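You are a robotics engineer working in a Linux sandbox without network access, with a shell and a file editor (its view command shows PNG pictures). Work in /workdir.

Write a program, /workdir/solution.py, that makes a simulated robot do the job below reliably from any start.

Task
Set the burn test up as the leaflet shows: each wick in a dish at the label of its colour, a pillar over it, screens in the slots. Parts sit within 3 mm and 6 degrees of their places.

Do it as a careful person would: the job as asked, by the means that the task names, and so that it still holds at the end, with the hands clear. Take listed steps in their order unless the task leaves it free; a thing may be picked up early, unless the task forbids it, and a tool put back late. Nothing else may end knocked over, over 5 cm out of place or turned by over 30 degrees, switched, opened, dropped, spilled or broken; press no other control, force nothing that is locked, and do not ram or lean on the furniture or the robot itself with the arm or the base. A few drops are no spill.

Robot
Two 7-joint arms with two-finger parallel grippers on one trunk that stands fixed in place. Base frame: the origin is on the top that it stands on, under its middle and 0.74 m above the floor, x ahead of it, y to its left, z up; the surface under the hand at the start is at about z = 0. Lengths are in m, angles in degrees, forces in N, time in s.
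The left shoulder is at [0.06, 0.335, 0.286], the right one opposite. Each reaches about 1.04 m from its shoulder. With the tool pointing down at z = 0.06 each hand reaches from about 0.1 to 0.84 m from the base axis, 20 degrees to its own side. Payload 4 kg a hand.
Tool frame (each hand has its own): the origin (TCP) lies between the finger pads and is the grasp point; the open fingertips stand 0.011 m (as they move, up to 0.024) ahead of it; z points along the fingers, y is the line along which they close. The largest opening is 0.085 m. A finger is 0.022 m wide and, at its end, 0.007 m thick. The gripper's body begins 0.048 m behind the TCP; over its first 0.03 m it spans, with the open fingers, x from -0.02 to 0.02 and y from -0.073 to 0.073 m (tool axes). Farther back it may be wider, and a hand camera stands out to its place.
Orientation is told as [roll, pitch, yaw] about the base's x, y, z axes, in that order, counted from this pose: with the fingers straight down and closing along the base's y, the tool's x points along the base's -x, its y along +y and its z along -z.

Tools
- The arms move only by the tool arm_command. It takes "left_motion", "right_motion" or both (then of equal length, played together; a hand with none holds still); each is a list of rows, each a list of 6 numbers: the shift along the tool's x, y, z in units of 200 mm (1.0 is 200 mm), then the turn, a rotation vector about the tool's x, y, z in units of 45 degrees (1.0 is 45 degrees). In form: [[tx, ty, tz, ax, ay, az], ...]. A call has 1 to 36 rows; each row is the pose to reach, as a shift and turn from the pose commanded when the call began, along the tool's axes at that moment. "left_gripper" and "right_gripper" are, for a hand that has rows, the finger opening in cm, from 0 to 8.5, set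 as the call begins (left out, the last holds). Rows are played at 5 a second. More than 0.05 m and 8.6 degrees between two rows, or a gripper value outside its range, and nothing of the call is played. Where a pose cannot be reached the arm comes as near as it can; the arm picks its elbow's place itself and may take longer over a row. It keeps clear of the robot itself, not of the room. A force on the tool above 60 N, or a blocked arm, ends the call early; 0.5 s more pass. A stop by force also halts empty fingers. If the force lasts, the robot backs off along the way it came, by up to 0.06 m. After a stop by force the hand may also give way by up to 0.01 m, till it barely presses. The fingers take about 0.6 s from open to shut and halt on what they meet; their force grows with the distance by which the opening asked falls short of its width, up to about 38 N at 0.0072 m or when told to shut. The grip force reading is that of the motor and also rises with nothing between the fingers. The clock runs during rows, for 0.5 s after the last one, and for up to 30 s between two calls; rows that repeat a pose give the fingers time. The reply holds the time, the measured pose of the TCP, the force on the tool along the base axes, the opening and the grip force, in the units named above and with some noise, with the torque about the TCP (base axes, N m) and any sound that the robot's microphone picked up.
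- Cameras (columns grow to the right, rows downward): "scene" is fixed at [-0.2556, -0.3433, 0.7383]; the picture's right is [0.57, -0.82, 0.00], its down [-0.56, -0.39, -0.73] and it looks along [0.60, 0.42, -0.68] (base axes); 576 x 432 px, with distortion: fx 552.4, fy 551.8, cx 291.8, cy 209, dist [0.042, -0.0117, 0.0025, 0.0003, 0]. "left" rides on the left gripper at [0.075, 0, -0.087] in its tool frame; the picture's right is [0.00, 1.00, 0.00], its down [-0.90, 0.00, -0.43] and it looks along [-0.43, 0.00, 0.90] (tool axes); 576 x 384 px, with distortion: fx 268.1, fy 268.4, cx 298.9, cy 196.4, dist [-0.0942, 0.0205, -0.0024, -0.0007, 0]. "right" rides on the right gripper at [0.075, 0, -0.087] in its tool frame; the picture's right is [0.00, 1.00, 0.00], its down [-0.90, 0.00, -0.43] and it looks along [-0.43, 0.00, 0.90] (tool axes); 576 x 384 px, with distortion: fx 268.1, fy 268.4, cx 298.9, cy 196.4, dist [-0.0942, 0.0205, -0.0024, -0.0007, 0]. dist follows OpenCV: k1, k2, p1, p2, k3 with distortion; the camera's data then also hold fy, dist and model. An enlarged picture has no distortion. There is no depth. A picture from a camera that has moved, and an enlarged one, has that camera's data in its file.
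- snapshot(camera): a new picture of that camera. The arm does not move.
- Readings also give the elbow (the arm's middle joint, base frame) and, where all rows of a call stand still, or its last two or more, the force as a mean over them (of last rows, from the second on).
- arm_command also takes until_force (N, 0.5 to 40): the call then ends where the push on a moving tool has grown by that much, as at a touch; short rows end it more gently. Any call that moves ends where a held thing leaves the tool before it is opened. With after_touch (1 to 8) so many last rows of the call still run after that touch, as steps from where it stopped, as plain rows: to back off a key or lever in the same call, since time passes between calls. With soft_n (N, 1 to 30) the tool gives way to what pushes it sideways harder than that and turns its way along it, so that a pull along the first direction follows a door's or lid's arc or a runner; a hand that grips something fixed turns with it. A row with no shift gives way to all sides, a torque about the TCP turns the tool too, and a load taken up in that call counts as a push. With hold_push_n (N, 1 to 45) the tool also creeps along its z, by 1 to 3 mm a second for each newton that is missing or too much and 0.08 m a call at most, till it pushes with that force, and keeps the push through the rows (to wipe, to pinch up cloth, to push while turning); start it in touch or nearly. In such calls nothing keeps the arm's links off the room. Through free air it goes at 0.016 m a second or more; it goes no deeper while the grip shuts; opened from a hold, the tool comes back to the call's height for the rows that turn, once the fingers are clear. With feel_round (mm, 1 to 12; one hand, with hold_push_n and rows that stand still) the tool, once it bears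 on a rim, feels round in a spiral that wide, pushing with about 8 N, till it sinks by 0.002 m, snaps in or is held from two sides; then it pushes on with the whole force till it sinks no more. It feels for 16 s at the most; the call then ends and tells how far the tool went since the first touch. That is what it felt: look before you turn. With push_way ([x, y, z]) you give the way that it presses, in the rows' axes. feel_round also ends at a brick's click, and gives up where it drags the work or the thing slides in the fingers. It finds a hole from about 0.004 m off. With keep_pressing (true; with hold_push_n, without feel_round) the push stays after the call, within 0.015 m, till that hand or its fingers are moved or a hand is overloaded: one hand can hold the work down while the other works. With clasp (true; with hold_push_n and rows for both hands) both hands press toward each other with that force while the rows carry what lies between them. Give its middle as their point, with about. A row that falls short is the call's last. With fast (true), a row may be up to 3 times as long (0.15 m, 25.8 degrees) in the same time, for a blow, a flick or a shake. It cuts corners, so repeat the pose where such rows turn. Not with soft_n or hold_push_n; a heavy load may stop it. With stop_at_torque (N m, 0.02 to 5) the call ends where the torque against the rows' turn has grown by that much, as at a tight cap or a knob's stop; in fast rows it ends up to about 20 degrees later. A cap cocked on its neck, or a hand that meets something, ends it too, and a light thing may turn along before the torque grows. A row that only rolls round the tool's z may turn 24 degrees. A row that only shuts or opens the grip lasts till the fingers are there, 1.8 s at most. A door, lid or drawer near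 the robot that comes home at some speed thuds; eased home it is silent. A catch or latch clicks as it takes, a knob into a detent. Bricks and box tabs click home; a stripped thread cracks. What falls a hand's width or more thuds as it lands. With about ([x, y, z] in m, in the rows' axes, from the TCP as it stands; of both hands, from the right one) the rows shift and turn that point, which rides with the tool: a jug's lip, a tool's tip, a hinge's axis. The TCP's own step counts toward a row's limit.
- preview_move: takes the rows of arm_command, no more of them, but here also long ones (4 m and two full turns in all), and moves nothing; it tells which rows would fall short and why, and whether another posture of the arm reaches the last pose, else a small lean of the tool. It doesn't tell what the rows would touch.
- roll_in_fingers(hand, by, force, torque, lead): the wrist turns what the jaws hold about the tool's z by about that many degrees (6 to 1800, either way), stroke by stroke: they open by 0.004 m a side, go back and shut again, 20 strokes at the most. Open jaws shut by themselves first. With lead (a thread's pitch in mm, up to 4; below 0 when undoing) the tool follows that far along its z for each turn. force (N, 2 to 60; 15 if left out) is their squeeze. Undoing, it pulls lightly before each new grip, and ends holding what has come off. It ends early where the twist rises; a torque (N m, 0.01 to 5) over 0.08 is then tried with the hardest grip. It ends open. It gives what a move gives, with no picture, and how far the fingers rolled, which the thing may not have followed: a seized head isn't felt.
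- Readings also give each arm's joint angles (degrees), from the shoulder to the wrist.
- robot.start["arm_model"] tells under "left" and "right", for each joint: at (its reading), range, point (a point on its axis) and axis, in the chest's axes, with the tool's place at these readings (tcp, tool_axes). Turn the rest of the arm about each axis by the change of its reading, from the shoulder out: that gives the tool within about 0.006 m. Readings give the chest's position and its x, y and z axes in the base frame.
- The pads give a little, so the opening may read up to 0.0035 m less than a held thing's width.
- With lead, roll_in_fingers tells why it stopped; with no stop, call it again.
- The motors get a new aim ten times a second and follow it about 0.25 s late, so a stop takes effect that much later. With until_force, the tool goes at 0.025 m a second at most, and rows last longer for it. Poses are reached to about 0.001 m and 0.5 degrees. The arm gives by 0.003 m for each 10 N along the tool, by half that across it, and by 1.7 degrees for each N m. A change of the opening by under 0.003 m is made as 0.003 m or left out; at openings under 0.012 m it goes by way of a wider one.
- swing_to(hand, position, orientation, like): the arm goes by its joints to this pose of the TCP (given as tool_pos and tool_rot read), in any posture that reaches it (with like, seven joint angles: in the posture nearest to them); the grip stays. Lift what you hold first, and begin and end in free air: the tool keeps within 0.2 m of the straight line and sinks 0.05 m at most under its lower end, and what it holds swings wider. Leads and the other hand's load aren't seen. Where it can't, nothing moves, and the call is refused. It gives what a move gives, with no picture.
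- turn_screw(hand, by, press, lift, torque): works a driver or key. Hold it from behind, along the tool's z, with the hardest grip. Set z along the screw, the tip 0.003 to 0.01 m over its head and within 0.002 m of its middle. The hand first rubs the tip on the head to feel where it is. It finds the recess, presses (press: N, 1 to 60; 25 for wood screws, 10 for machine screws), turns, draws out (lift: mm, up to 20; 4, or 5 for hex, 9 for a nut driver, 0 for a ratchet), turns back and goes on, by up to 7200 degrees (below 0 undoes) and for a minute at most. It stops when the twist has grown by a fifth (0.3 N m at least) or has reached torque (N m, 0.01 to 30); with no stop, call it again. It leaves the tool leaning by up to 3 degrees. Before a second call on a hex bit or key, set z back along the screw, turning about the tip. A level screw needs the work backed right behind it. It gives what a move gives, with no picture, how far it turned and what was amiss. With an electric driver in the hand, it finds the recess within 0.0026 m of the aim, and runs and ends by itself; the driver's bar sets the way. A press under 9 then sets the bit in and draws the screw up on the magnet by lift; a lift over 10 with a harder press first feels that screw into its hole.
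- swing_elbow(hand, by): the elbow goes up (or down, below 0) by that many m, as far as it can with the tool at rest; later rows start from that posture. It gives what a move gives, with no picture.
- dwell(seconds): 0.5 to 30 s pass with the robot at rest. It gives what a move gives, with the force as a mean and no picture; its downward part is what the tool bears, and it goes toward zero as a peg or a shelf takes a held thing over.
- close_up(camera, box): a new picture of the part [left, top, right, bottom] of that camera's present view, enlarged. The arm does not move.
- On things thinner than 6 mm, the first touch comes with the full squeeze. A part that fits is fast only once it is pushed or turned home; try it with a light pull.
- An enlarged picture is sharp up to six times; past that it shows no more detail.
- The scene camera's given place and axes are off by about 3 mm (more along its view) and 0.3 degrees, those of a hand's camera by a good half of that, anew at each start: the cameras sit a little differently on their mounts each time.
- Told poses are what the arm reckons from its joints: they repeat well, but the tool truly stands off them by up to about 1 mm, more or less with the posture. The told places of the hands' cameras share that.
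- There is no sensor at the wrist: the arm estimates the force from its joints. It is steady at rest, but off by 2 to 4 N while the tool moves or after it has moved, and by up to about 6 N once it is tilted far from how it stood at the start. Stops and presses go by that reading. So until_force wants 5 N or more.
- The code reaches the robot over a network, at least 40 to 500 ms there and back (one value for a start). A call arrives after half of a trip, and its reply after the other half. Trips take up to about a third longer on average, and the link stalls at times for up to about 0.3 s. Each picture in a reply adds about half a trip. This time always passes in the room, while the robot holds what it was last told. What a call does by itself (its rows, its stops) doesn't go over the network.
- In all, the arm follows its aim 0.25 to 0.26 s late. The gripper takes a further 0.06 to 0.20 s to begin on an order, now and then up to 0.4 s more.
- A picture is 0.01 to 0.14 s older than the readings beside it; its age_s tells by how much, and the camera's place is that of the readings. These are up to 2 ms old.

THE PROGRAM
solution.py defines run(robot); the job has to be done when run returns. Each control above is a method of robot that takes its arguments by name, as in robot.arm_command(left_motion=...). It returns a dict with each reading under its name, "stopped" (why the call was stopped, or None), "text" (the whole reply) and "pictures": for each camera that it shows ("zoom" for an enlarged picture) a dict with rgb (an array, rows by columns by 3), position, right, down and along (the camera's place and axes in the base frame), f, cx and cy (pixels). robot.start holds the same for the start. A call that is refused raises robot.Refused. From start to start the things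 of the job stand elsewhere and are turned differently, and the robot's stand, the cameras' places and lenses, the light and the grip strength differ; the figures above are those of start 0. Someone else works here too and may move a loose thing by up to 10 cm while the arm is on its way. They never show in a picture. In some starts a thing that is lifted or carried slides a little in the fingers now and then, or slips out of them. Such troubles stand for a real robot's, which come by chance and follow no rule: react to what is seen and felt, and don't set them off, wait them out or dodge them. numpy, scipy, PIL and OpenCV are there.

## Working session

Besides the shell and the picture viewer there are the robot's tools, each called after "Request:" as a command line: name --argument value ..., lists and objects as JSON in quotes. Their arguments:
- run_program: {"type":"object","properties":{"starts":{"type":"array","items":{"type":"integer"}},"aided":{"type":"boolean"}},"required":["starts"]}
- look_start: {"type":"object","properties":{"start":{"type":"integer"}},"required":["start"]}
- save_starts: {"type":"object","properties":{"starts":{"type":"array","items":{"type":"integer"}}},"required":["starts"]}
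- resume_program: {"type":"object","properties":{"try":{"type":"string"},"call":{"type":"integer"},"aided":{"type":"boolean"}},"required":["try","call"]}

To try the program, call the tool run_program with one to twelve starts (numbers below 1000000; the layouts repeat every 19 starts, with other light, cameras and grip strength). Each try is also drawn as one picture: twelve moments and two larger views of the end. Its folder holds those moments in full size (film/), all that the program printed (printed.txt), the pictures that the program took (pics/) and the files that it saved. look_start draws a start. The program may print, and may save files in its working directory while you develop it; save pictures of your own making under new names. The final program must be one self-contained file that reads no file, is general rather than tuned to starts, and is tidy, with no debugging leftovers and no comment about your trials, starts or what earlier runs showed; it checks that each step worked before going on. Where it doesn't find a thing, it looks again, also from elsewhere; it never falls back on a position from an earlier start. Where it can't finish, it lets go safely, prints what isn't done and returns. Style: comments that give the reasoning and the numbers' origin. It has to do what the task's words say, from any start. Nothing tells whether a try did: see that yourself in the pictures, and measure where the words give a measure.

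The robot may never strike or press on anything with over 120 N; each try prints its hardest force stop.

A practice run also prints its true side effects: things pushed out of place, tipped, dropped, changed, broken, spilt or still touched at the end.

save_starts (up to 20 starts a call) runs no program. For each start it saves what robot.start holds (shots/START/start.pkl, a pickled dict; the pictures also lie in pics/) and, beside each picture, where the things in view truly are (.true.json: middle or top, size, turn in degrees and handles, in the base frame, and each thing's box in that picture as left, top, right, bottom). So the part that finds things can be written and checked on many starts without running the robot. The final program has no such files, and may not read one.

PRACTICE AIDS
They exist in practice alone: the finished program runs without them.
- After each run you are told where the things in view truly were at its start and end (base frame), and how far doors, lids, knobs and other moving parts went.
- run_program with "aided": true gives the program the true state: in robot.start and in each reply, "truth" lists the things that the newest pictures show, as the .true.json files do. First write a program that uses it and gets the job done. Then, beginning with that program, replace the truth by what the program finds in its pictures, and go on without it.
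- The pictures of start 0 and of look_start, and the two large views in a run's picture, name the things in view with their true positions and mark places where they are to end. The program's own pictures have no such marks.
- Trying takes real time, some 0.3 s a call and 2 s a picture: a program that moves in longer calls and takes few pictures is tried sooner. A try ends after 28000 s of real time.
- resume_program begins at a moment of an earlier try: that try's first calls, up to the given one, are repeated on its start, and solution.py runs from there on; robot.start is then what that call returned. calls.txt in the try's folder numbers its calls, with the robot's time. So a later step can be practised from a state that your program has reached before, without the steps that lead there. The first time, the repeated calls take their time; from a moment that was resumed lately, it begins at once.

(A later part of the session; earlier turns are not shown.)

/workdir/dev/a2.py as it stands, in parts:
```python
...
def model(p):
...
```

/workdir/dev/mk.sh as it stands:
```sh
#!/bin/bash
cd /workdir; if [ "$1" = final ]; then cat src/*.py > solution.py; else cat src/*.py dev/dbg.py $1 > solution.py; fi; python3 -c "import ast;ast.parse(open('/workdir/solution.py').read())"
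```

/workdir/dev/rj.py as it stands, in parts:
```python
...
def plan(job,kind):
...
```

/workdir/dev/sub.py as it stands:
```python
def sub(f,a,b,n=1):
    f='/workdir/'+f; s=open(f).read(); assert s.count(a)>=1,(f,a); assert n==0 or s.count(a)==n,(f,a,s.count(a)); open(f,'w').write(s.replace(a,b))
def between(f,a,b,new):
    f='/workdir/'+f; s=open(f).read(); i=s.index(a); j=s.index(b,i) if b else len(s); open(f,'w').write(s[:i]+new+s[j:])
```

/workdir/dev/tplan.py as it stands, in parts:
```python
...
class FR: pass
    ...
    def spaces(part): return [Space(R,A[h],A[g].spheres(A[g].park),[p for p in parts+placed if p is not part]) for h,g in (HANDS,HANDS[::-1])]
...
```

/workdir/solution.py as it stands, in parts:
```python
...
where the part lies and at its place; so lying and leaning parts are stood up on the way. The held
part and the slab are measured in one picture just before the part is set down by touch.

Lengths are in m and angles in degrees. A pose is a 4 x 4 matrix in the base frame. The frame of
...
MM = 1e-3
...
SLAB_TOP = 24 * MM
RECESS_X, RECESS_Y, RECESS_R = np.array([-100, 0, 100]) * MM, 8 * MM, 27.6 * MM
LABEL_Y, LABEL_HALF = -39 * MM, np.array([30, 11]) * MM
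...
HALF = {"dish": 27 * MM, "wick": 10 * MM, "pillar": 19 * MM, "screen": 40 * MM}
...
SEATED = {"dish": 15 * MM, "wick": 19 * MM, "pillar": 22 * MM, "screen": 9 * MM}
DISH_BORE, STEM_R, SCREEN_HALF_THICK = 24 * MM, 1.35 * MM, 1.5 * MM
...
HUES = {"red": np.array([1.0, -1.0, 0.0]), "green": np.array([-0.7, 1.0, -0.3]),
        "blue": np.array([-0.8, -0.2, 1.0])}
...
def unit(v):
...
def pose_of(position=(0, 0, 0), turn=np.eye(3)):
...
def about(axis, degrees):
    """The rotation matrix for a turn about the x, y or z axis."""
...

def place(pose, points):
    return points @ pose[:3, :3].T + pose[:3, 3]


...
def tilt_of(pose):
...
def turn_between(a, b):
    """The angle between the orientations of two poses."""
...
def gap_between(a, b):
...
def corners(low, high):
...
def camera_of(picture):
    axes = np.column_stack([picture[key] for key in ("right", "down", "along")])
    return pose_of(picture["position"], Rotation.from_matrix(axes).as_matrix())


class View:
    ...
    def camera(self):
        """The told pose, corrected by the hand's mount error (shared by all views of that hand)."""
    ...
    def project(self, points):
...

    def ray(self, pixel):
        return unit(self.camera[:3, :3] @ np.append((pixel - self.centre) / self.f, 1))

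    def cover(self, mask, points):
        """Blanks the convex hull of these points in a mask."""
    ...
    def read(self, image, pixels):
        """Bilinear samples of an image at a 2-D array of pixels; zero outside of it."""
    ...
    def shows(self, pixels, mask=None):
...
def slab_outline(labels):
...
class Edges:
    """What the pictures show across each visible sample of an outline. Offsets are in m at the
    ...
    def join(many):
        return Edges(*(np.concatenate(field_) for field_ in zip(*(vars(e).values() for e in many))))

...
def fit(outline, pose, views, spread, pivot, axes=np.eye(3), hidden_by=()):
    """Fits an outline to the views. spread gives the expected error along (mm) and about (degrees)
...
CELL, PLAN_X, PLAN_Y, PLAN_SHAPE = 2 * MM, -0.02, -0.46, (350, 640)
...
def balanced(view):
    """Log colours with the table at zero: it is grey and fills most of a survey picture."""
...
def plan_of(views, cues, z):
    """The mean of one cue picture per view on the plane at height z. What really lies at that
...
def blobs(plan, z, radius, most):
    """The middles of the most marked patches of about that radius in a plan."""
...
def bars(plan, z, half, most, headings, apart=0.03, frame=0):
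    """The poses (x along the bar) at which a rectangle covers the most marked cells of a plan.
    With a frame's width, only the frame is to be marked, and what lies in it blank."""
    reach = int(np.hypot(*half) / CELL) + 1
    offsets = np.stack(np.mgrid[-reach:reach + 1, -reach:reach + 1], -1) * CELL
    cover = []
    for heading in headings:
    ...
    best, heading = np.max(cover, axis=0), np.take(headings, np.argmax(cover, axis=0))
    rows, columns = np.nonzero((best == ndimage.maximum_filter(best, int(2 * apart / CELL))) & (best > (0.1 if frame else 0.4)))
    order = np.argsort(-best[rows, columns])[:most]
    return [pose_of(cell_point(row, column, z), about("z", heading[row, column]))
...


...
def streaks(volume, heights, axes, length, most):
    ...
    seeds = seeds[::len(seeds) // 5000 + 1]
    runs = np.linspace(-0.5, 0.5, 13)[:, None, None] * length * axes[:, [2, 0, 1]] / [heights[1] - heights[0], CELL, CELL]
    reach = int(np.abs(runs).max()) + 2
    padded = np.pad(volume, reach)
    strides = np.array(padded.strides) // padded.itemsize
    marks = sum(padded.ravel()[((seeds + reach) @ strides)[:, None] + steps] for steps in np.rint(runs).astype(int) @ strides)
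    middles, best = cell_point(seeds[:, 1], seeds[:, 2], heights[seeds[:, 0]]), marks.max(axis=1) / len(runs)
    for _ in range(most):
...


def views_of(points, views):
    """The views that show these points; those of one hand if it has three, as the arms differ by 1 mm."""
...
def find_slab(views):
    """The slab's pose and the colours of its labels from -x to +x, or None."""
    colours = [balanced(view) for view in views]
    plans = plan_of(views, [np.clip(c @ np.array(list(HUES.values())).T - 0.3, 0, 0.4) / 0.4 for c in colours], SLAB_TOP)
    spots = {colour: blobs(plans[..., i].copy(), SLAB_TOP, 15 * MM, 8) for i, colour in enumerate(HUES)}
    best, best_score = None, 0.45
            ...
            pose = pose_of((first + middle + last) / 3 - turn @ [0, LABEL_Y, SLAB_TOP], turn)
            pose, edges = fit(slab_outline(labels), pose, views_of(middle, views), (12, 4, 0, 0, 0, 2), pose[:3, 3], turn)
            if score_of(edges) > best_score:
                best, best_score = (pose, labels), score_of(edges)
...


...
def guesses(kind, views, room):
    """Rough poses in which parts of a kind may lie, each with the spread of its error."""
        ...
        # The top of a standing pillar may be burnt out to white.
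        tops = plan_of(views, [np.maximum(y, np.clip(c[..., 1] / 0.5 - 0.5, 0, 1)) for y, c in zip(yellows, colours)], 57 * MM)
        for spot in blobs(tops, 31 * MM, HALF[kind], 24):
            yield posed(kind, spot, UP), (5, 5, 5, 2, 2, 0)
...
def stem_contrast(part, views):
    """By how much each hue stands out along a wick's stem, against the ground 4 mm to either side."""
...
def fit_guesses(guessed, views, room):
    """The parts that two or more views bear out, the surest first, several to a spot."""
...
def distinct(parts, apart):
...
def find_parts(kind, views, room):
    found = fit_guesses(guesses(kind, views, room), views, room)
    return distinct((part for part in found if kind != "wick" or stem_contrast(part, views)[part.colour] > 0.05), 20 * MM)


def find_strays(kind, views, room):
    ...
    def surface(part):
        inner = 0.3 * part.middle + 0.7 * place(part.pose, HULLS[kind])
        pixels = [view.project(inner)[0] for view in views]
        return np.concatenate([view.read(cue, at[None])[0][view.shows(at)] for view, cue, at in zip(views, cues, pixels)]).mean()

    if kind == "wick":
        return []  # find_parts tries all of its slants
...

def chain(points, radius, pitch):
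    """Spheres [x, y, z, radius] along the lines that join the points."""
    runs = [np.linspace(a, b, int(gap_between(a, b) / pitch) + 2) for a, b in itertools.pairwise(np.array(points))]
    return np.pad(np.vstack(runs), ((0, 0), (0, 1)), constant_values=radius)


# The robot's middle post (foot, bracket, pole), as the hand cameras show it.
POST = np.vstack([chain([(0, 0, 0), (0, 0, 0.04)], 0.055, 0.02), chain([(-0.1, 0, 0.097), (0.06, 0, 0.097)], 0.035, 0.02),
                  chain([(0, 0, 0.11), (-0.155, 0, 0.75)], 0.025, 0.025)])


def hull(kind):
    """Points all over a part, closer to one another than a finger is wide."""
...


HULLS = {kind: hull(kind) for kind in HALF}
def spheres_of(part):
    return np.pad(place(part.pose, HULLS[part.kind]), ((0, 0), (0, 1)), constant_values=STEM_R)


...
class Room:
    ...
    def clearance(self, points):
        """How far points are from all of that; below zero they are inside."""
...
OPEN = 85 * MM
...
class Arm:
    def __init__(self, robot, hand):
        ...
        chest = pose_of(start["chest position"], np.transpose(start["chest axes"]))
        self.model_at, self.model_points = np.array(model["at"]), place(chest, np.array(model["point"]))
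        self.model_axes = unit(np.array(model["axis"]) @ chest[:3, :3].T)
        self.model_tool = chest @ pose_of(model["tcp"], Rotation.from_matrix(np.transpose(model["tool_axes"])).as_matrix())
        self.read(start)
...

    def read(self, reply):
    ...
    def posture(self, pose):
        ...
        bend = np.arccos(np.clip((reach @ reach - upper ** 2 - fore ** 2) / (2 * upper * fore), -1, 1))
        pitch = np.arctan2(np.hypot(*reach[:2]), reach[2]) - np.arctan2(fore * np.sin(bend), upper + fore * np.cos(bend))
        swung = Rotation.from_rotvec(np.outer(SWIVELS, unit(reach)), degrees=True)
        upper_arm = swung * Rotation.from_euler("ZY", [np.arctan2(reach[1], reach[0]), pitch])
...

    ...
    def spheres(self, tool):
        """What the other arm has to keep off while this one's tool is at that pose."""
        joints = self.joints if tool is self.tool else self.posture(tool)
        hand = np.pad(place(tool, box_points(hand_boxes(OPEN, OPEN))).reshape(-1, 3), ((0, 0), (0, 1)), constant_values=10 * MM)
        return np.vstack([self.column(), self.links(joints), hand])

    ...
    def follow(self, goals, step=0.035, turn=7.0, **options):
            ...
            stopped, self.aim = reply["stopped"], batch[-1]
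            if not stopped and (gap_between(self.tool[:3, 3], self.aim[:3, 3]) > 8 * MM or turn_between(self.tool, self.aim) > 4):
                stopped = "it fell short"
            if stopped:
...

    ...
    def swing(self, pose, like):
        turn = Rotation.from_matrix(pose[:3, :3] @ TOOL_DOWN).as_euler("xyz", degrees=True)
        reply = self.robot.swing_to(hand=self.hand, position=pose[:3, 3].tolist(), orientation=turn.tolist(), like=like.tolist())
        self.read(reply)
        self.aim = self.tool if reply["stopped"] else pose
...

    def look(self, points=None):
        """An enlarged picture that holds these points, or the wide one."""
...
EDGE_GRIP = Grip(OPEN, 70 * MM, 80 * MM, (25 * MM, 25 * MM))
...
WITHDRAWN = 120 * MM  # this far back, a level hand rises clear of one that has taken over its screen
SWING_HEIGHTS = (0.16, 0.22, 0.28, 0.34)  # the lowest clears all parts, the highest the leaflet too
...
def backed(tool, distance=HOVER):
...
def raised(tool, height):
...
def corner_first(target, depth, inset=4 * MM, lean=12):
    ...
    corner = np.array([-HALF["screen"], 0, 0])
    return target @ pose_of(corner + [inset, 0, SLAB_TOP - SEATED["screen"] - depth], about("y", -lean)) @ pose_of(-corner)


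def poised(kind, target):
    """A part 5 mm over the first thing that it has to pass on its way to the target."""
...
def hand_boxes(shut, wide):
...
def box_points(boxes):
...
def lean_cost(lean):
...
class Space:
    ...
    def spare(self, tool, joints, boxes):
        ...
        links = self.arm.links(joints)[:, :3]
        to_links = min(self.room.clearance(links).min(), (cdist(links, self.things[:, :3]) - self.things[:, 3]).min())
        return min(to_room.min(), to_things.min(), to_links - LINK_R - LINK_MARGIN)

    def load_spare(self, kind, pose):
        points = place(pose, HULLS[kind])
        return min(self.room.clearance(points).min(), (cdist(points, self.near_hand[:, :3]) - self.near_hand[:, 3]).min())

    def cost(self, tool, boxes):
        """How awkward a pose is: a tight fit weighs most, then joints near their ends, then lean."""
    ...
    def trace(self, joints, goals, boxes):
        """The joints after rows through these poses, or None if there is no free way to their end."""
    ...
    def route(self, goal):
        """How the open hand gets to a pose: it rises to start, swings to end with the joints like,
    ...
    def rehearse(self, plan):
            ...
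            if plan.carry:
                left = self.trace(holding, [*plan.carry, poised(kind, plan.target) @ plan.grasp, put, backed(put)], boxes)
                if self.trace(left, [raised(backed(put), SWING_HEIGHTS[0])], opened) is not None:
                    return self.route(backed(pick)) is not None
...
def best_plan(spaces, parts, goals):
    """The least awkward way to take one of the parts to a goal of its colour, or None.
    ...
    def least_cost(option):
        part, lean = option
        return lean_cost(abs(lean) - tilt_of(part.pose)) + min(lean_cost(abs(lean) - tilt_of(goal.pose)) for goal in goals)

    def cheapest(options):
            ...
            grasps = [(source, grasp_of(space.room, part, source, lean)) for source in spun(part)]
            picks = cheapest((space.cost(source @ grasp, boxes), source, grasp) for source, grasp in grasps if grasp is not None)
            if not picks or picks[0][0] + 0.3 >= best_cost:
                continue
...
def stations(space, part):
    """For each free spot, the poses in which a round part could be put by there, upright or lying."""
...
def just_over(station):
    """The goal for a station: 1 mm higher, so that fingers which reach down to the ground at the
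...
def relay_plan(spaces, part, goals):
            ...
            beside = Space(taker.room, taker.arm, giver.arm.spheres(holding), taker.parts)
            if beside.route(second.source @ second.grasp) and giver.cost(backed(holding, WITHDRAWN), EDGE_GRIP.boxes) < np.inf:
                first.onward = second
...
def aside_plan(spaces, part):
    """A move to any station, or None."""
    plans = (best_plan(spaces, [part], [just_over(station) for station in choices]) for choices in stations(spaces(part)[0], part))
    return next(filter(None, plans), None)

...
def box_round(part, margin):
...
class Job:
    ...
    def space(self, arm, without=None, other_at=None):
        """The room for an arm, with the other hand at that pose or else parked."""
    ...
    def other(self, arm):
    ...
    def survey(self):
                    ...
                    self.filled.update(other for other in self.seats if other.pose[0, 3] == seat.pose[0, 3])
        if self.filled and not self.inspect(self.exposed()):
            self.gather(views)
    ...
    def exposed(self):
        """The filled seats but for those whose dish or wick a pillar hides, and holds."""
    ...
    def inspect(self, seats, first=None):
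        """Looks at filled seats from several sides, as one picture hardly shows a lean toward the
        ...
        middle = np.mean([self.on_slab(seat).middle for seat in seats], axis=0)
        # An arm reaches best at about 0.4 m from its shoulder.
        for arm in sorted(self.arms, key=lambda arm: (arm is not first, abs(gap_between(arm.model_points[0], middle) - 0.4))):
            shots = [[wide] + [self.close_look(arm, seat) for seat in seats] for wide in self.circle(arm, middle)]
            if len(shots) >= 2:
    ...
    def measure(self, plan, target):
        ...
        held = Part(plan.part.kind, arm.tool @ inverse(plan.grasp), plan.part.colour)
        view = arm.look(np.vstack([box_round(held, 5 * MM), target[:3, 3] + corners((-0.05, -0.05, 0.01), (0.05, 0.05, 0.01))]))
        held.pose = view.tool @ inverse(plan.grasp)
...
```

```bash
cd /workdir; grep -n "\.ray(\|RECESS_R" dev/*.py | head -3; cat > /tmp/e.py <<'EOF'
exec(open('/workdir/dev/sub.py').read())
A,B,C,D,E,F,G=['src/'+n+'.py' for n in ('a_head','b_fit','c_find','d_room','e_arm','f_plan','g_job')]
sub(A,'RECESS_X, RECESS_Y, RECESS_R = np.array([-100, 0, 100]) * MM, 8 * MM, 27.6 * MM','RECESS_X, RECESS_Y = np.array([-100, 0, 100]) * MM, 8 * MM')
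sub(A,'''part and the slab are measured in one picture just before the part is set down by touch.
''','''part and the slab are measured in one picture just before the part is set down by touch, and the
result is looked at from several sides. When a step fails, as when a part slips or has been moved,
the table is surveyed anew and the job goes on from what is found.
''')
sub(B,'''    def ray(self, pixel):
        return unit(self.camera[:3, :3] @ np.append((pixel - self.centre) / self.f, 1))

''','')
sub(B,'''        return Edges(*(np.concatenate(field_) for field_ in zip(*(vars(e).values() for e in many))))''',
'''        return Edges(*map(np.concatenate, zip(*(vars(edges).values() for edges in many))))''')
sub(C,'''    rows, columns = np.nonzero((best == ndimage.maximum_filter(best, int(2 * apart / CELL))) & (best > (0.1 if frame else 0.4)))
''','''    peaks = best == ndimage.maximum_filter(best, int(2 * apart / CELL))
    rows, columns = np.nonzero(peaks & (best > (0.1 if frame else 0.4)))
''')
sub(C,'''    runs = np.linspace(-0.5, 0.5, 13)[:, None, None] * length * axes[:, [2, 0, 1]] / [heights[1] - heights[0], CELL, CELL]
''','''    pitches = [heights[1] - heights[0], CELL, CELL]
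    runs = np.linspace(-0.5, 0.5, 13)[:, None, None] * length * axes[:, [2, 0, 1]] / pitches
''')
sub(C,'''    marks = sum(padded.ravel()[((seeds + reach) @ strides)[:, None] + steps] for steps in np.rint(runs).astype(int) @ strides)
''','''    starts = (seeds + reach) @ strides
    marks = sum(padded.ravel()[starts[:, None] + steps] for steps in np.rint(runs).astype(int) @ strides)
''')
sub(C,'''    colours = [balanced(view) for view in views]
    plans = plan_of(views, [np.clip(c @ np.array(list(HUES.values())).T - 0.3, 0, 0.4) / 0.4 for c in colours], SLAB_TOP)
''','''    hues = [balanced(view) @ np.array(list(HUES.values())).T for view in views]
    plans = plan_of(views, [np.clip(hue - 0.3, 0, 0.4) / 0.4 for hue in hues], SLAB_TOP)
''')
sub(C,'''            pose, edges = fit(slab_outline(labels), pose, views_of(middle, views), (12, 4, 0, 0, 0, 2), pose[:3, 3], turn)
''','''            showing = views_of(middle, views)
            pose, edges = fit(slab_outline(labels), pose, showing, (12, 4, 0, 0, 0, 2), pose[:3, 3], turn)
''')
sub(C,'''        tops = plan_of(views, [np.maximum(y, np.clip(c[..., 1] / 0.5 - 0.5, 0, 1)) for y, c in zip(yellows, colours)], 57 * MM)
        for spot in blobs(tops, 31 * MM, HALF[kind], 24):''','''        tops = [np.maximum(yellow, np.clip(c[..., 1] / 0.5 - 0.5, 0, 1)) for yellow, c in zip(yellows, colours)]
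        for spot in blobs(plan_of(views, tops, 57 * MM), 31 * MM, HALF[kind], 24):''')
sub(C,'''    found = fit_guesses(guesses(kind, views, room), views, room)
    return distinct((part for part in found if kind != "wick" or stem_contrast(part, views)[part.colour] > 0.05), 20 * MM)''',
'''    """The parts of a kind that stand, lean or lie on the ground, the surest first."""
    found = fit_guesses(guesses(kind, views, room), views, room)
    if kind == "wick":
        found = [part for part in found if stem_contrast(part, views)[part.colour] > 0.05]
    return distinct(found, 20 * MM)''')
sub(C,'''        pixels = [view.project(inner)[0] for view in views]
        return np.concatenate([view.read(cue, at[None])[0][view.shows(at)] for view, cue, at in zip(views, cues, pixels)]).mean()
''','''        pixels = [view.project(inner)[0] for view in views]
        samples = [view.read(cue, at[None])[0][view.shows(at)] for view, cue, at in zip(views, cues, pixels)]
        return np.concatenate(samples).mean()
''')
sub(D,'''POST = np.vstack([chain([(0, 0, 0), (0, 0, 0.04)], 0.055, 0.02), chain([(-0.1, 0, 0.097), (0.06, 0, 0.097)], 0.035, 0.02),
''','''POST = np.vstack([chain([(0, 0, 0), (0, 0, 0.04)], 0.055, 0.02),
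                  chain([(-0.1, 0, 0.097), (0.06, 0, 0.097)], 0.035, 0.02),
''')
sub(D,'''def hull(kind):''','''def as_spheres(points, radius):
    return np.pad(points, ((0, 0), (0, 1)), constant_values=radius)


def hull(kind):''') if False else None
sub(D,'''def chain(points, radius, pitch):
    """Spheres [x, y, z, radius] along the lines that join the points."""
''','''def as_spheres(points, radius):
    """Rows of [x, y, z, radius]."""
    return np.pad(points.reshape(-1, 3), ((0, 0), (0, 1)), constant_values=radius)


def chain(points, radius, pitch):
    """Spheres along the lines that join the points."""
''')
sub(D,'''    return np.pad(np.vstack(runs), ((0, 0), (0, 1)), constant_values=radius)''','''    return as_spheres(np.vstack(runs), radius)''')
sub(D,'''    return np.pad(place(part.pose, HULLS[part.kind]), ((0, 0), (0, 1)), constant_values=STEM_R)''','''    return as_spheres(place(part.pose, HULLS[part.kind]), STEM_R)''')
sub(E,'''        hand = np.pad(place(tool, box_points(hand_boxes(OPEN, OPEN))).reshape(-1, 3), ((0, 0), (0, 1)), constant_values=10 * MM)''',
'''        hand = as_spheres(place(tool, box_points(hand_boxes(OPEN, OPEN))), 10 * MM)''')
sub(E,'''        self.model_at, self.model_points = np.array(model["at"]), place(chest, np.array(model["point"]))''','''        self.model_at, self.model_points = np.array(model["at"]), place(chest, np.array(model["point"]))''')
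sub(E,'''        self.model_tool = chest @ pose_of(model["tcp"], Rotation.from_matrix(np.transpose(model["tool_axes"])).as_matrix())''',
'''        self.model_tool = chest @ pose_of(model["tcp"], with_axes(model["tool_axes"]))''')
sub(B,'''    axes = np.column_stack([picture[key] for key in ("right", "down", "along")])
    return pose_of(picture["position"], Rotation.from_matrix(axes).as_matrix())''','''    return pose_of(picture["position"], with_axes([picture[key] for key in ("right", "down", "along")]))''')
sub(A,'''def place(pose, points):''','''def with_axes(axes):
    """The rotation matrix that is nearest to three axes, which are told with rounding."""
    return Rotation.from_matrix(np.transpose(axes)).as_matrix()


def place(pose, points):''')
sub(E,'''        pitch = np.arctan2(np.hypot(*reach[:2]), reach[2]) - np.arctan2(fore * np.sin(bend), upper + fore * np.cos(bend))
''','''        at_shoulder = np.arctan2(fore * np.sin(bend), upper + fore * np.cos(bend))
        pitch = np.arctan2(np.hypot(*reach[:2]), reach[2]) - at_shoulder
''')
sub(E,'''            if not stopped and (gap_between(self.tool[:3, 3], self.aim[:3, 3]) > 8 * MM or turn_between(self.tool, self.aim) > 4):
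                stopped = "it fell short"''','''            # A touch of 14 N, the hardest that is asked for, bends the arm by about half of this.
            off = gap_between(self.tool[:3, 3], self.aim[:3, 3]) > 8 * MM or turn_between(self.tool, self.aim) > 4
            if off and not stopped:
                stopped = "it fell short"''')
sub(E,'''        reply = self.robot.swing_to(hand=self.hand, position=pose[:3, 3].tolist(), orientation=turn.tolist(), like=like.tolist())''',
'''        reply = self.robot.swing_to(hand=self.hand, position=pose[:3, 3].tolist(), orientation=turn.tolist(),
                                    like=like.tolist())''')
sub(F,'''    return target @ pose_of(corner + [inset, 0, SLAB_TOP - SEATED["screen"] - depth], about("y", -lean)) @ pose_of(-corner)''',
'''    shift = [inset, 0, SLAB_TOP - SEATED["screen"] - depth]
    return target @ pose_of(corner + shift, about("y", -lean)) @ pose_of(-corner)''')
sub(F,'''        points = place(pose, HULLS[kind])
        return min(self.room.clearance(points).min(), (cdist(points, self.near_hand[:, :3]) - self.near_hand[:, 3]).min())''',
'''        """The least clearance of a carried part."""
        points = place(pose, HULLS[kind])
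        return min(self.room.clearance(points).min(), least_gap(points, self.near_hand))''')
sub(F,'''(cdist(links, self.things[:, :3]) - self.things[:, 3]).min())''','''least_gap(links, self.things))''')
sub(D,'''def chain(points, radius, pitch):''','''def least_gap(points, spheres):
    return (cdist(points, spheres[:, :3]) - spheres[:, 3]).min()


def chain(points, radius, pitch):''')
sub(F,'''                left = self.trace(holding, [*plan.carry, poised(kind, plan.target) @ plan.grasp, put, backed(put)], boxes)
                if self.trace(left, [raised(backed(put), SWING_HEIGHTS[0])], opened) is not None:''','''                way = [*plan.carry, poised(kind, plan.target) @ plan.grasp, put, backed(put)]
                let_go = self.trace(holding, way, boxes)
                if self.trace(let_go, [raised(backed(put), SWING_HEIGHTS[0])], opened) is not None:''')
sub(F,'''        return lean_cost(abs(lean) - tilt_of(part.pose)) + min(lean_cost(abs(lean) - tilt_of(goal.pose)) for goal in goals)''',
'''        at_goal = min(lean_cost(abs(lean) - tilt_of(goal.pose)) for goal in goals)
        return lean_cost(abs(lean) - tilt_of(part.pose)) + at_goal''')
sub(F,'''            picks = cheapest((space.cost(source @ grasp, boxes), source, grasp) for source, grasp in grasps if grasp is not None)''',
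'''            picks = cheapest((space.cost(source @ grasp, boxes), source, grasp)
                             for source, grasp in grasps if grasp is not None)''')
sub(F,'''            if beside.route(second.source @ second.grasp) and giver.cost(backed(holding, WITHDRAWN), EDGE_GRIP.boxes) < np.inf:''',
'''            withdraws = giver.cost(backed(holding, WITHDRAWN), EDGE_GRIP.boxes) < np.inf
            if withdraws and beside.route(second.source @ second.grasp):''')
sub(F,'''    plans = (best_plan(spaces, [part], [just_over(station) for station in choices]) for choices in stations(spaces(part)[0], part))
''','''    plans = (best_plan(spaces, [part], list(map(just_over, choices))) for choices in stations(spaces(part)[0], part))
''')
sub(G,'''        # An arm reaches best at about 0.4 m from its shoulder.
        for arm in sorted(self.arms, key=lambda arm: (arm is not first, abs(gap_between(arm.model_points[0], middle) - 0.4))):''',
'''        # An arm reaches best at about 0.4 m from its shoulder.
        arms = sorted(self.arms, key=lambda arm: abs(gap_between(arm.model_points[0], middle) - 0.4))
        for arm in [first, self.other(first)] if first else arms:''')
sub(G,'''        view = arm.look(np.vstack([box_round(held, 5 * MM), target[:3, 3] + corners((-0.05, -0.05, 0.01), (0.05, 0.05, 0.01))]))''',
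'''        round_seat = target[:3, 3] + corners((-0.05, -0.05, 0.01), (0.05, 0.05, 0.01))
        view = arm.look(np.vstack([box_round(held, 5 * MM), round_seat]))''')
sub(G,'''        if self.filled and not self.inspect(self.exposed()):''','''        if self.exposed() and not self.inspect(self.exposed()):''')
EOF
python3 /tmp/e.py; dev/mk.sh final; awk 'length>120{print FILENAME":"FNR": "$0}' src/*.py; wc -l solution.py; (python3 dev/tplan.py "[0,2,4,6]" > /tmp/q0.txt 2>&1 &  python3 dev/tplan.py "[1,3,5,17]" > /tmp/q1.txt 2>&1; wait); cat /tmp/q0.txt /tmp/q1.txt | cut -c1-200; cat dev/tfind.py
```

```text
1870 solution.py
0 [-61.  59. -17.  90. -14.  69. 128.][46. 53.  0. 97.  1. 80.  1.] | wL< 50 c3.5 h60 | [ 58.  54.  -0.  84. -39.  56. -22.][-41.  71. -48. 101. -10.  50. 124.] | pL< -60 c4.4 h105 5s
2 STAGE right -120 c1.0 [ 0.2   0.26  0.01  0.7   0.7  -0.13] | [-53.  67. -49. 128.  27.  46. 118.][ 44.  51.   0. 104. -27.  72. -14.] | wL< 50 c3.4 h60 18s
4 d< 40 c2.3 h45 | [-74.  61. -35.  91.   6.  64. 133.][ 34.  57.   0. 103. -20.  78.  -7.] | wL< 60 c3.5 h130 9s
6 STAGE left -90 c0.8 [ 0.29  0.41  0.02  0.7  -0.7  -0.13] | [ 55.  78.  -0.  37. -52.  66. 103.][ 48.  55.  -0.  93. -74.  51. -42.] | wL> 50 c3.0 h60 11s
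1 STAGE left 100 c1.0 [ 0.15 -0.18  0.01  0.    0.99 -0.13] | [ 102.   51.   40.  131. -134.   48.  137.][-24.  56.   0. 110. -56.  67. -13.] | wL< 60 c4.7 h130 | [ 46.  54. -19.  89. -11.  55. 130.][
3 STAGE left -100 c1.2 [ 0.38  0.24  0.01 -0.99  0.   -0.13] | [  78.   59.    0.   77.   52.   49. -115.][73. 70.  0. 63. 47. 90. 38.] | wL> 60 c3.0 h60 11s
5  10s
17 STAGE left 110 c1.4 [ 0.25  0.41  0.03 -0.   -1.    0.  ] | [ 63.  60.  -1.  76. -70.  29.  80.][ 50.  54.   0.  94. -57.  63. -35.] | pL> 50 c3.9 h105 26s
exec(open('dev/tv.py').read())
kinds=sys.argv[1].split(',')
ROOM={}
def report(tag,W,T):
    TP=trueparts(T); room=ROOM.setdefault(tag if isinstance(tag,int) else tag[0],Room(W,trueslab(T)))
    for kind in kinds:
        t=time.time(); o=[]
        for p in find_parts(kind,W,room)[:6]:
            q=min([q for q in TP if q.kind==kind],key=lambda q:gap_between(q.middle,p.middle)); e=gap_between(q.middle,p.middle)*1000
            sc=refit(p,views_of(p.middle,W),(0.01,)*6)[1]
            o.append(('%s %s '%(p.colour[0],np.round(list(stem_contrast(p,W).values()),2)) if kind=='wick' else '')+'%.2f '%sc+('e%.1f t%d/%d%s'%(e,round(tilt_of(p.pose)),q.t['tilt'],' COL' if p.colour!=q.colour else '') if e<15 else 'FALSE(%d,%d,%d)'%tuple(p.middle*1000)))
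        print(tag,kind,' | '.join(o),'%.1fs'%(time.time()-t),flush=True)
for s in (eval(sys.argv[2]) if len(sys.argv)>2 else range(19)):
    if isinstance(s,int):
        d,V,M,P=calib(s); report(s,[v for v in V if v.tag=='wide'],d['truth'])
    else:
        L=looks(s); S=[v for v in L if v.s['tag']=='sweep']
        for v in L: v.mount=[w for w in L if w.hand==v.hand][-1].mount
        for i in range(0,len(S),12):
            T={}
            for v in S[i:i+12]: T.update({(t['name'],tuple(np.round(t['centre'],2))):t for t in v.s['truth']})
            report((s,S[i].id),S[i:i+12]+[v for v in L[S[i+11].id+1:S[i+11].id+4] if v.s["tag"]=="check"],list(T.values()))
```

```bash
cd /workdir; dev/mk.sh; rm -rf /tmp/src_027; cp -r src /tmp/src_027
```

```text
(no output)
```

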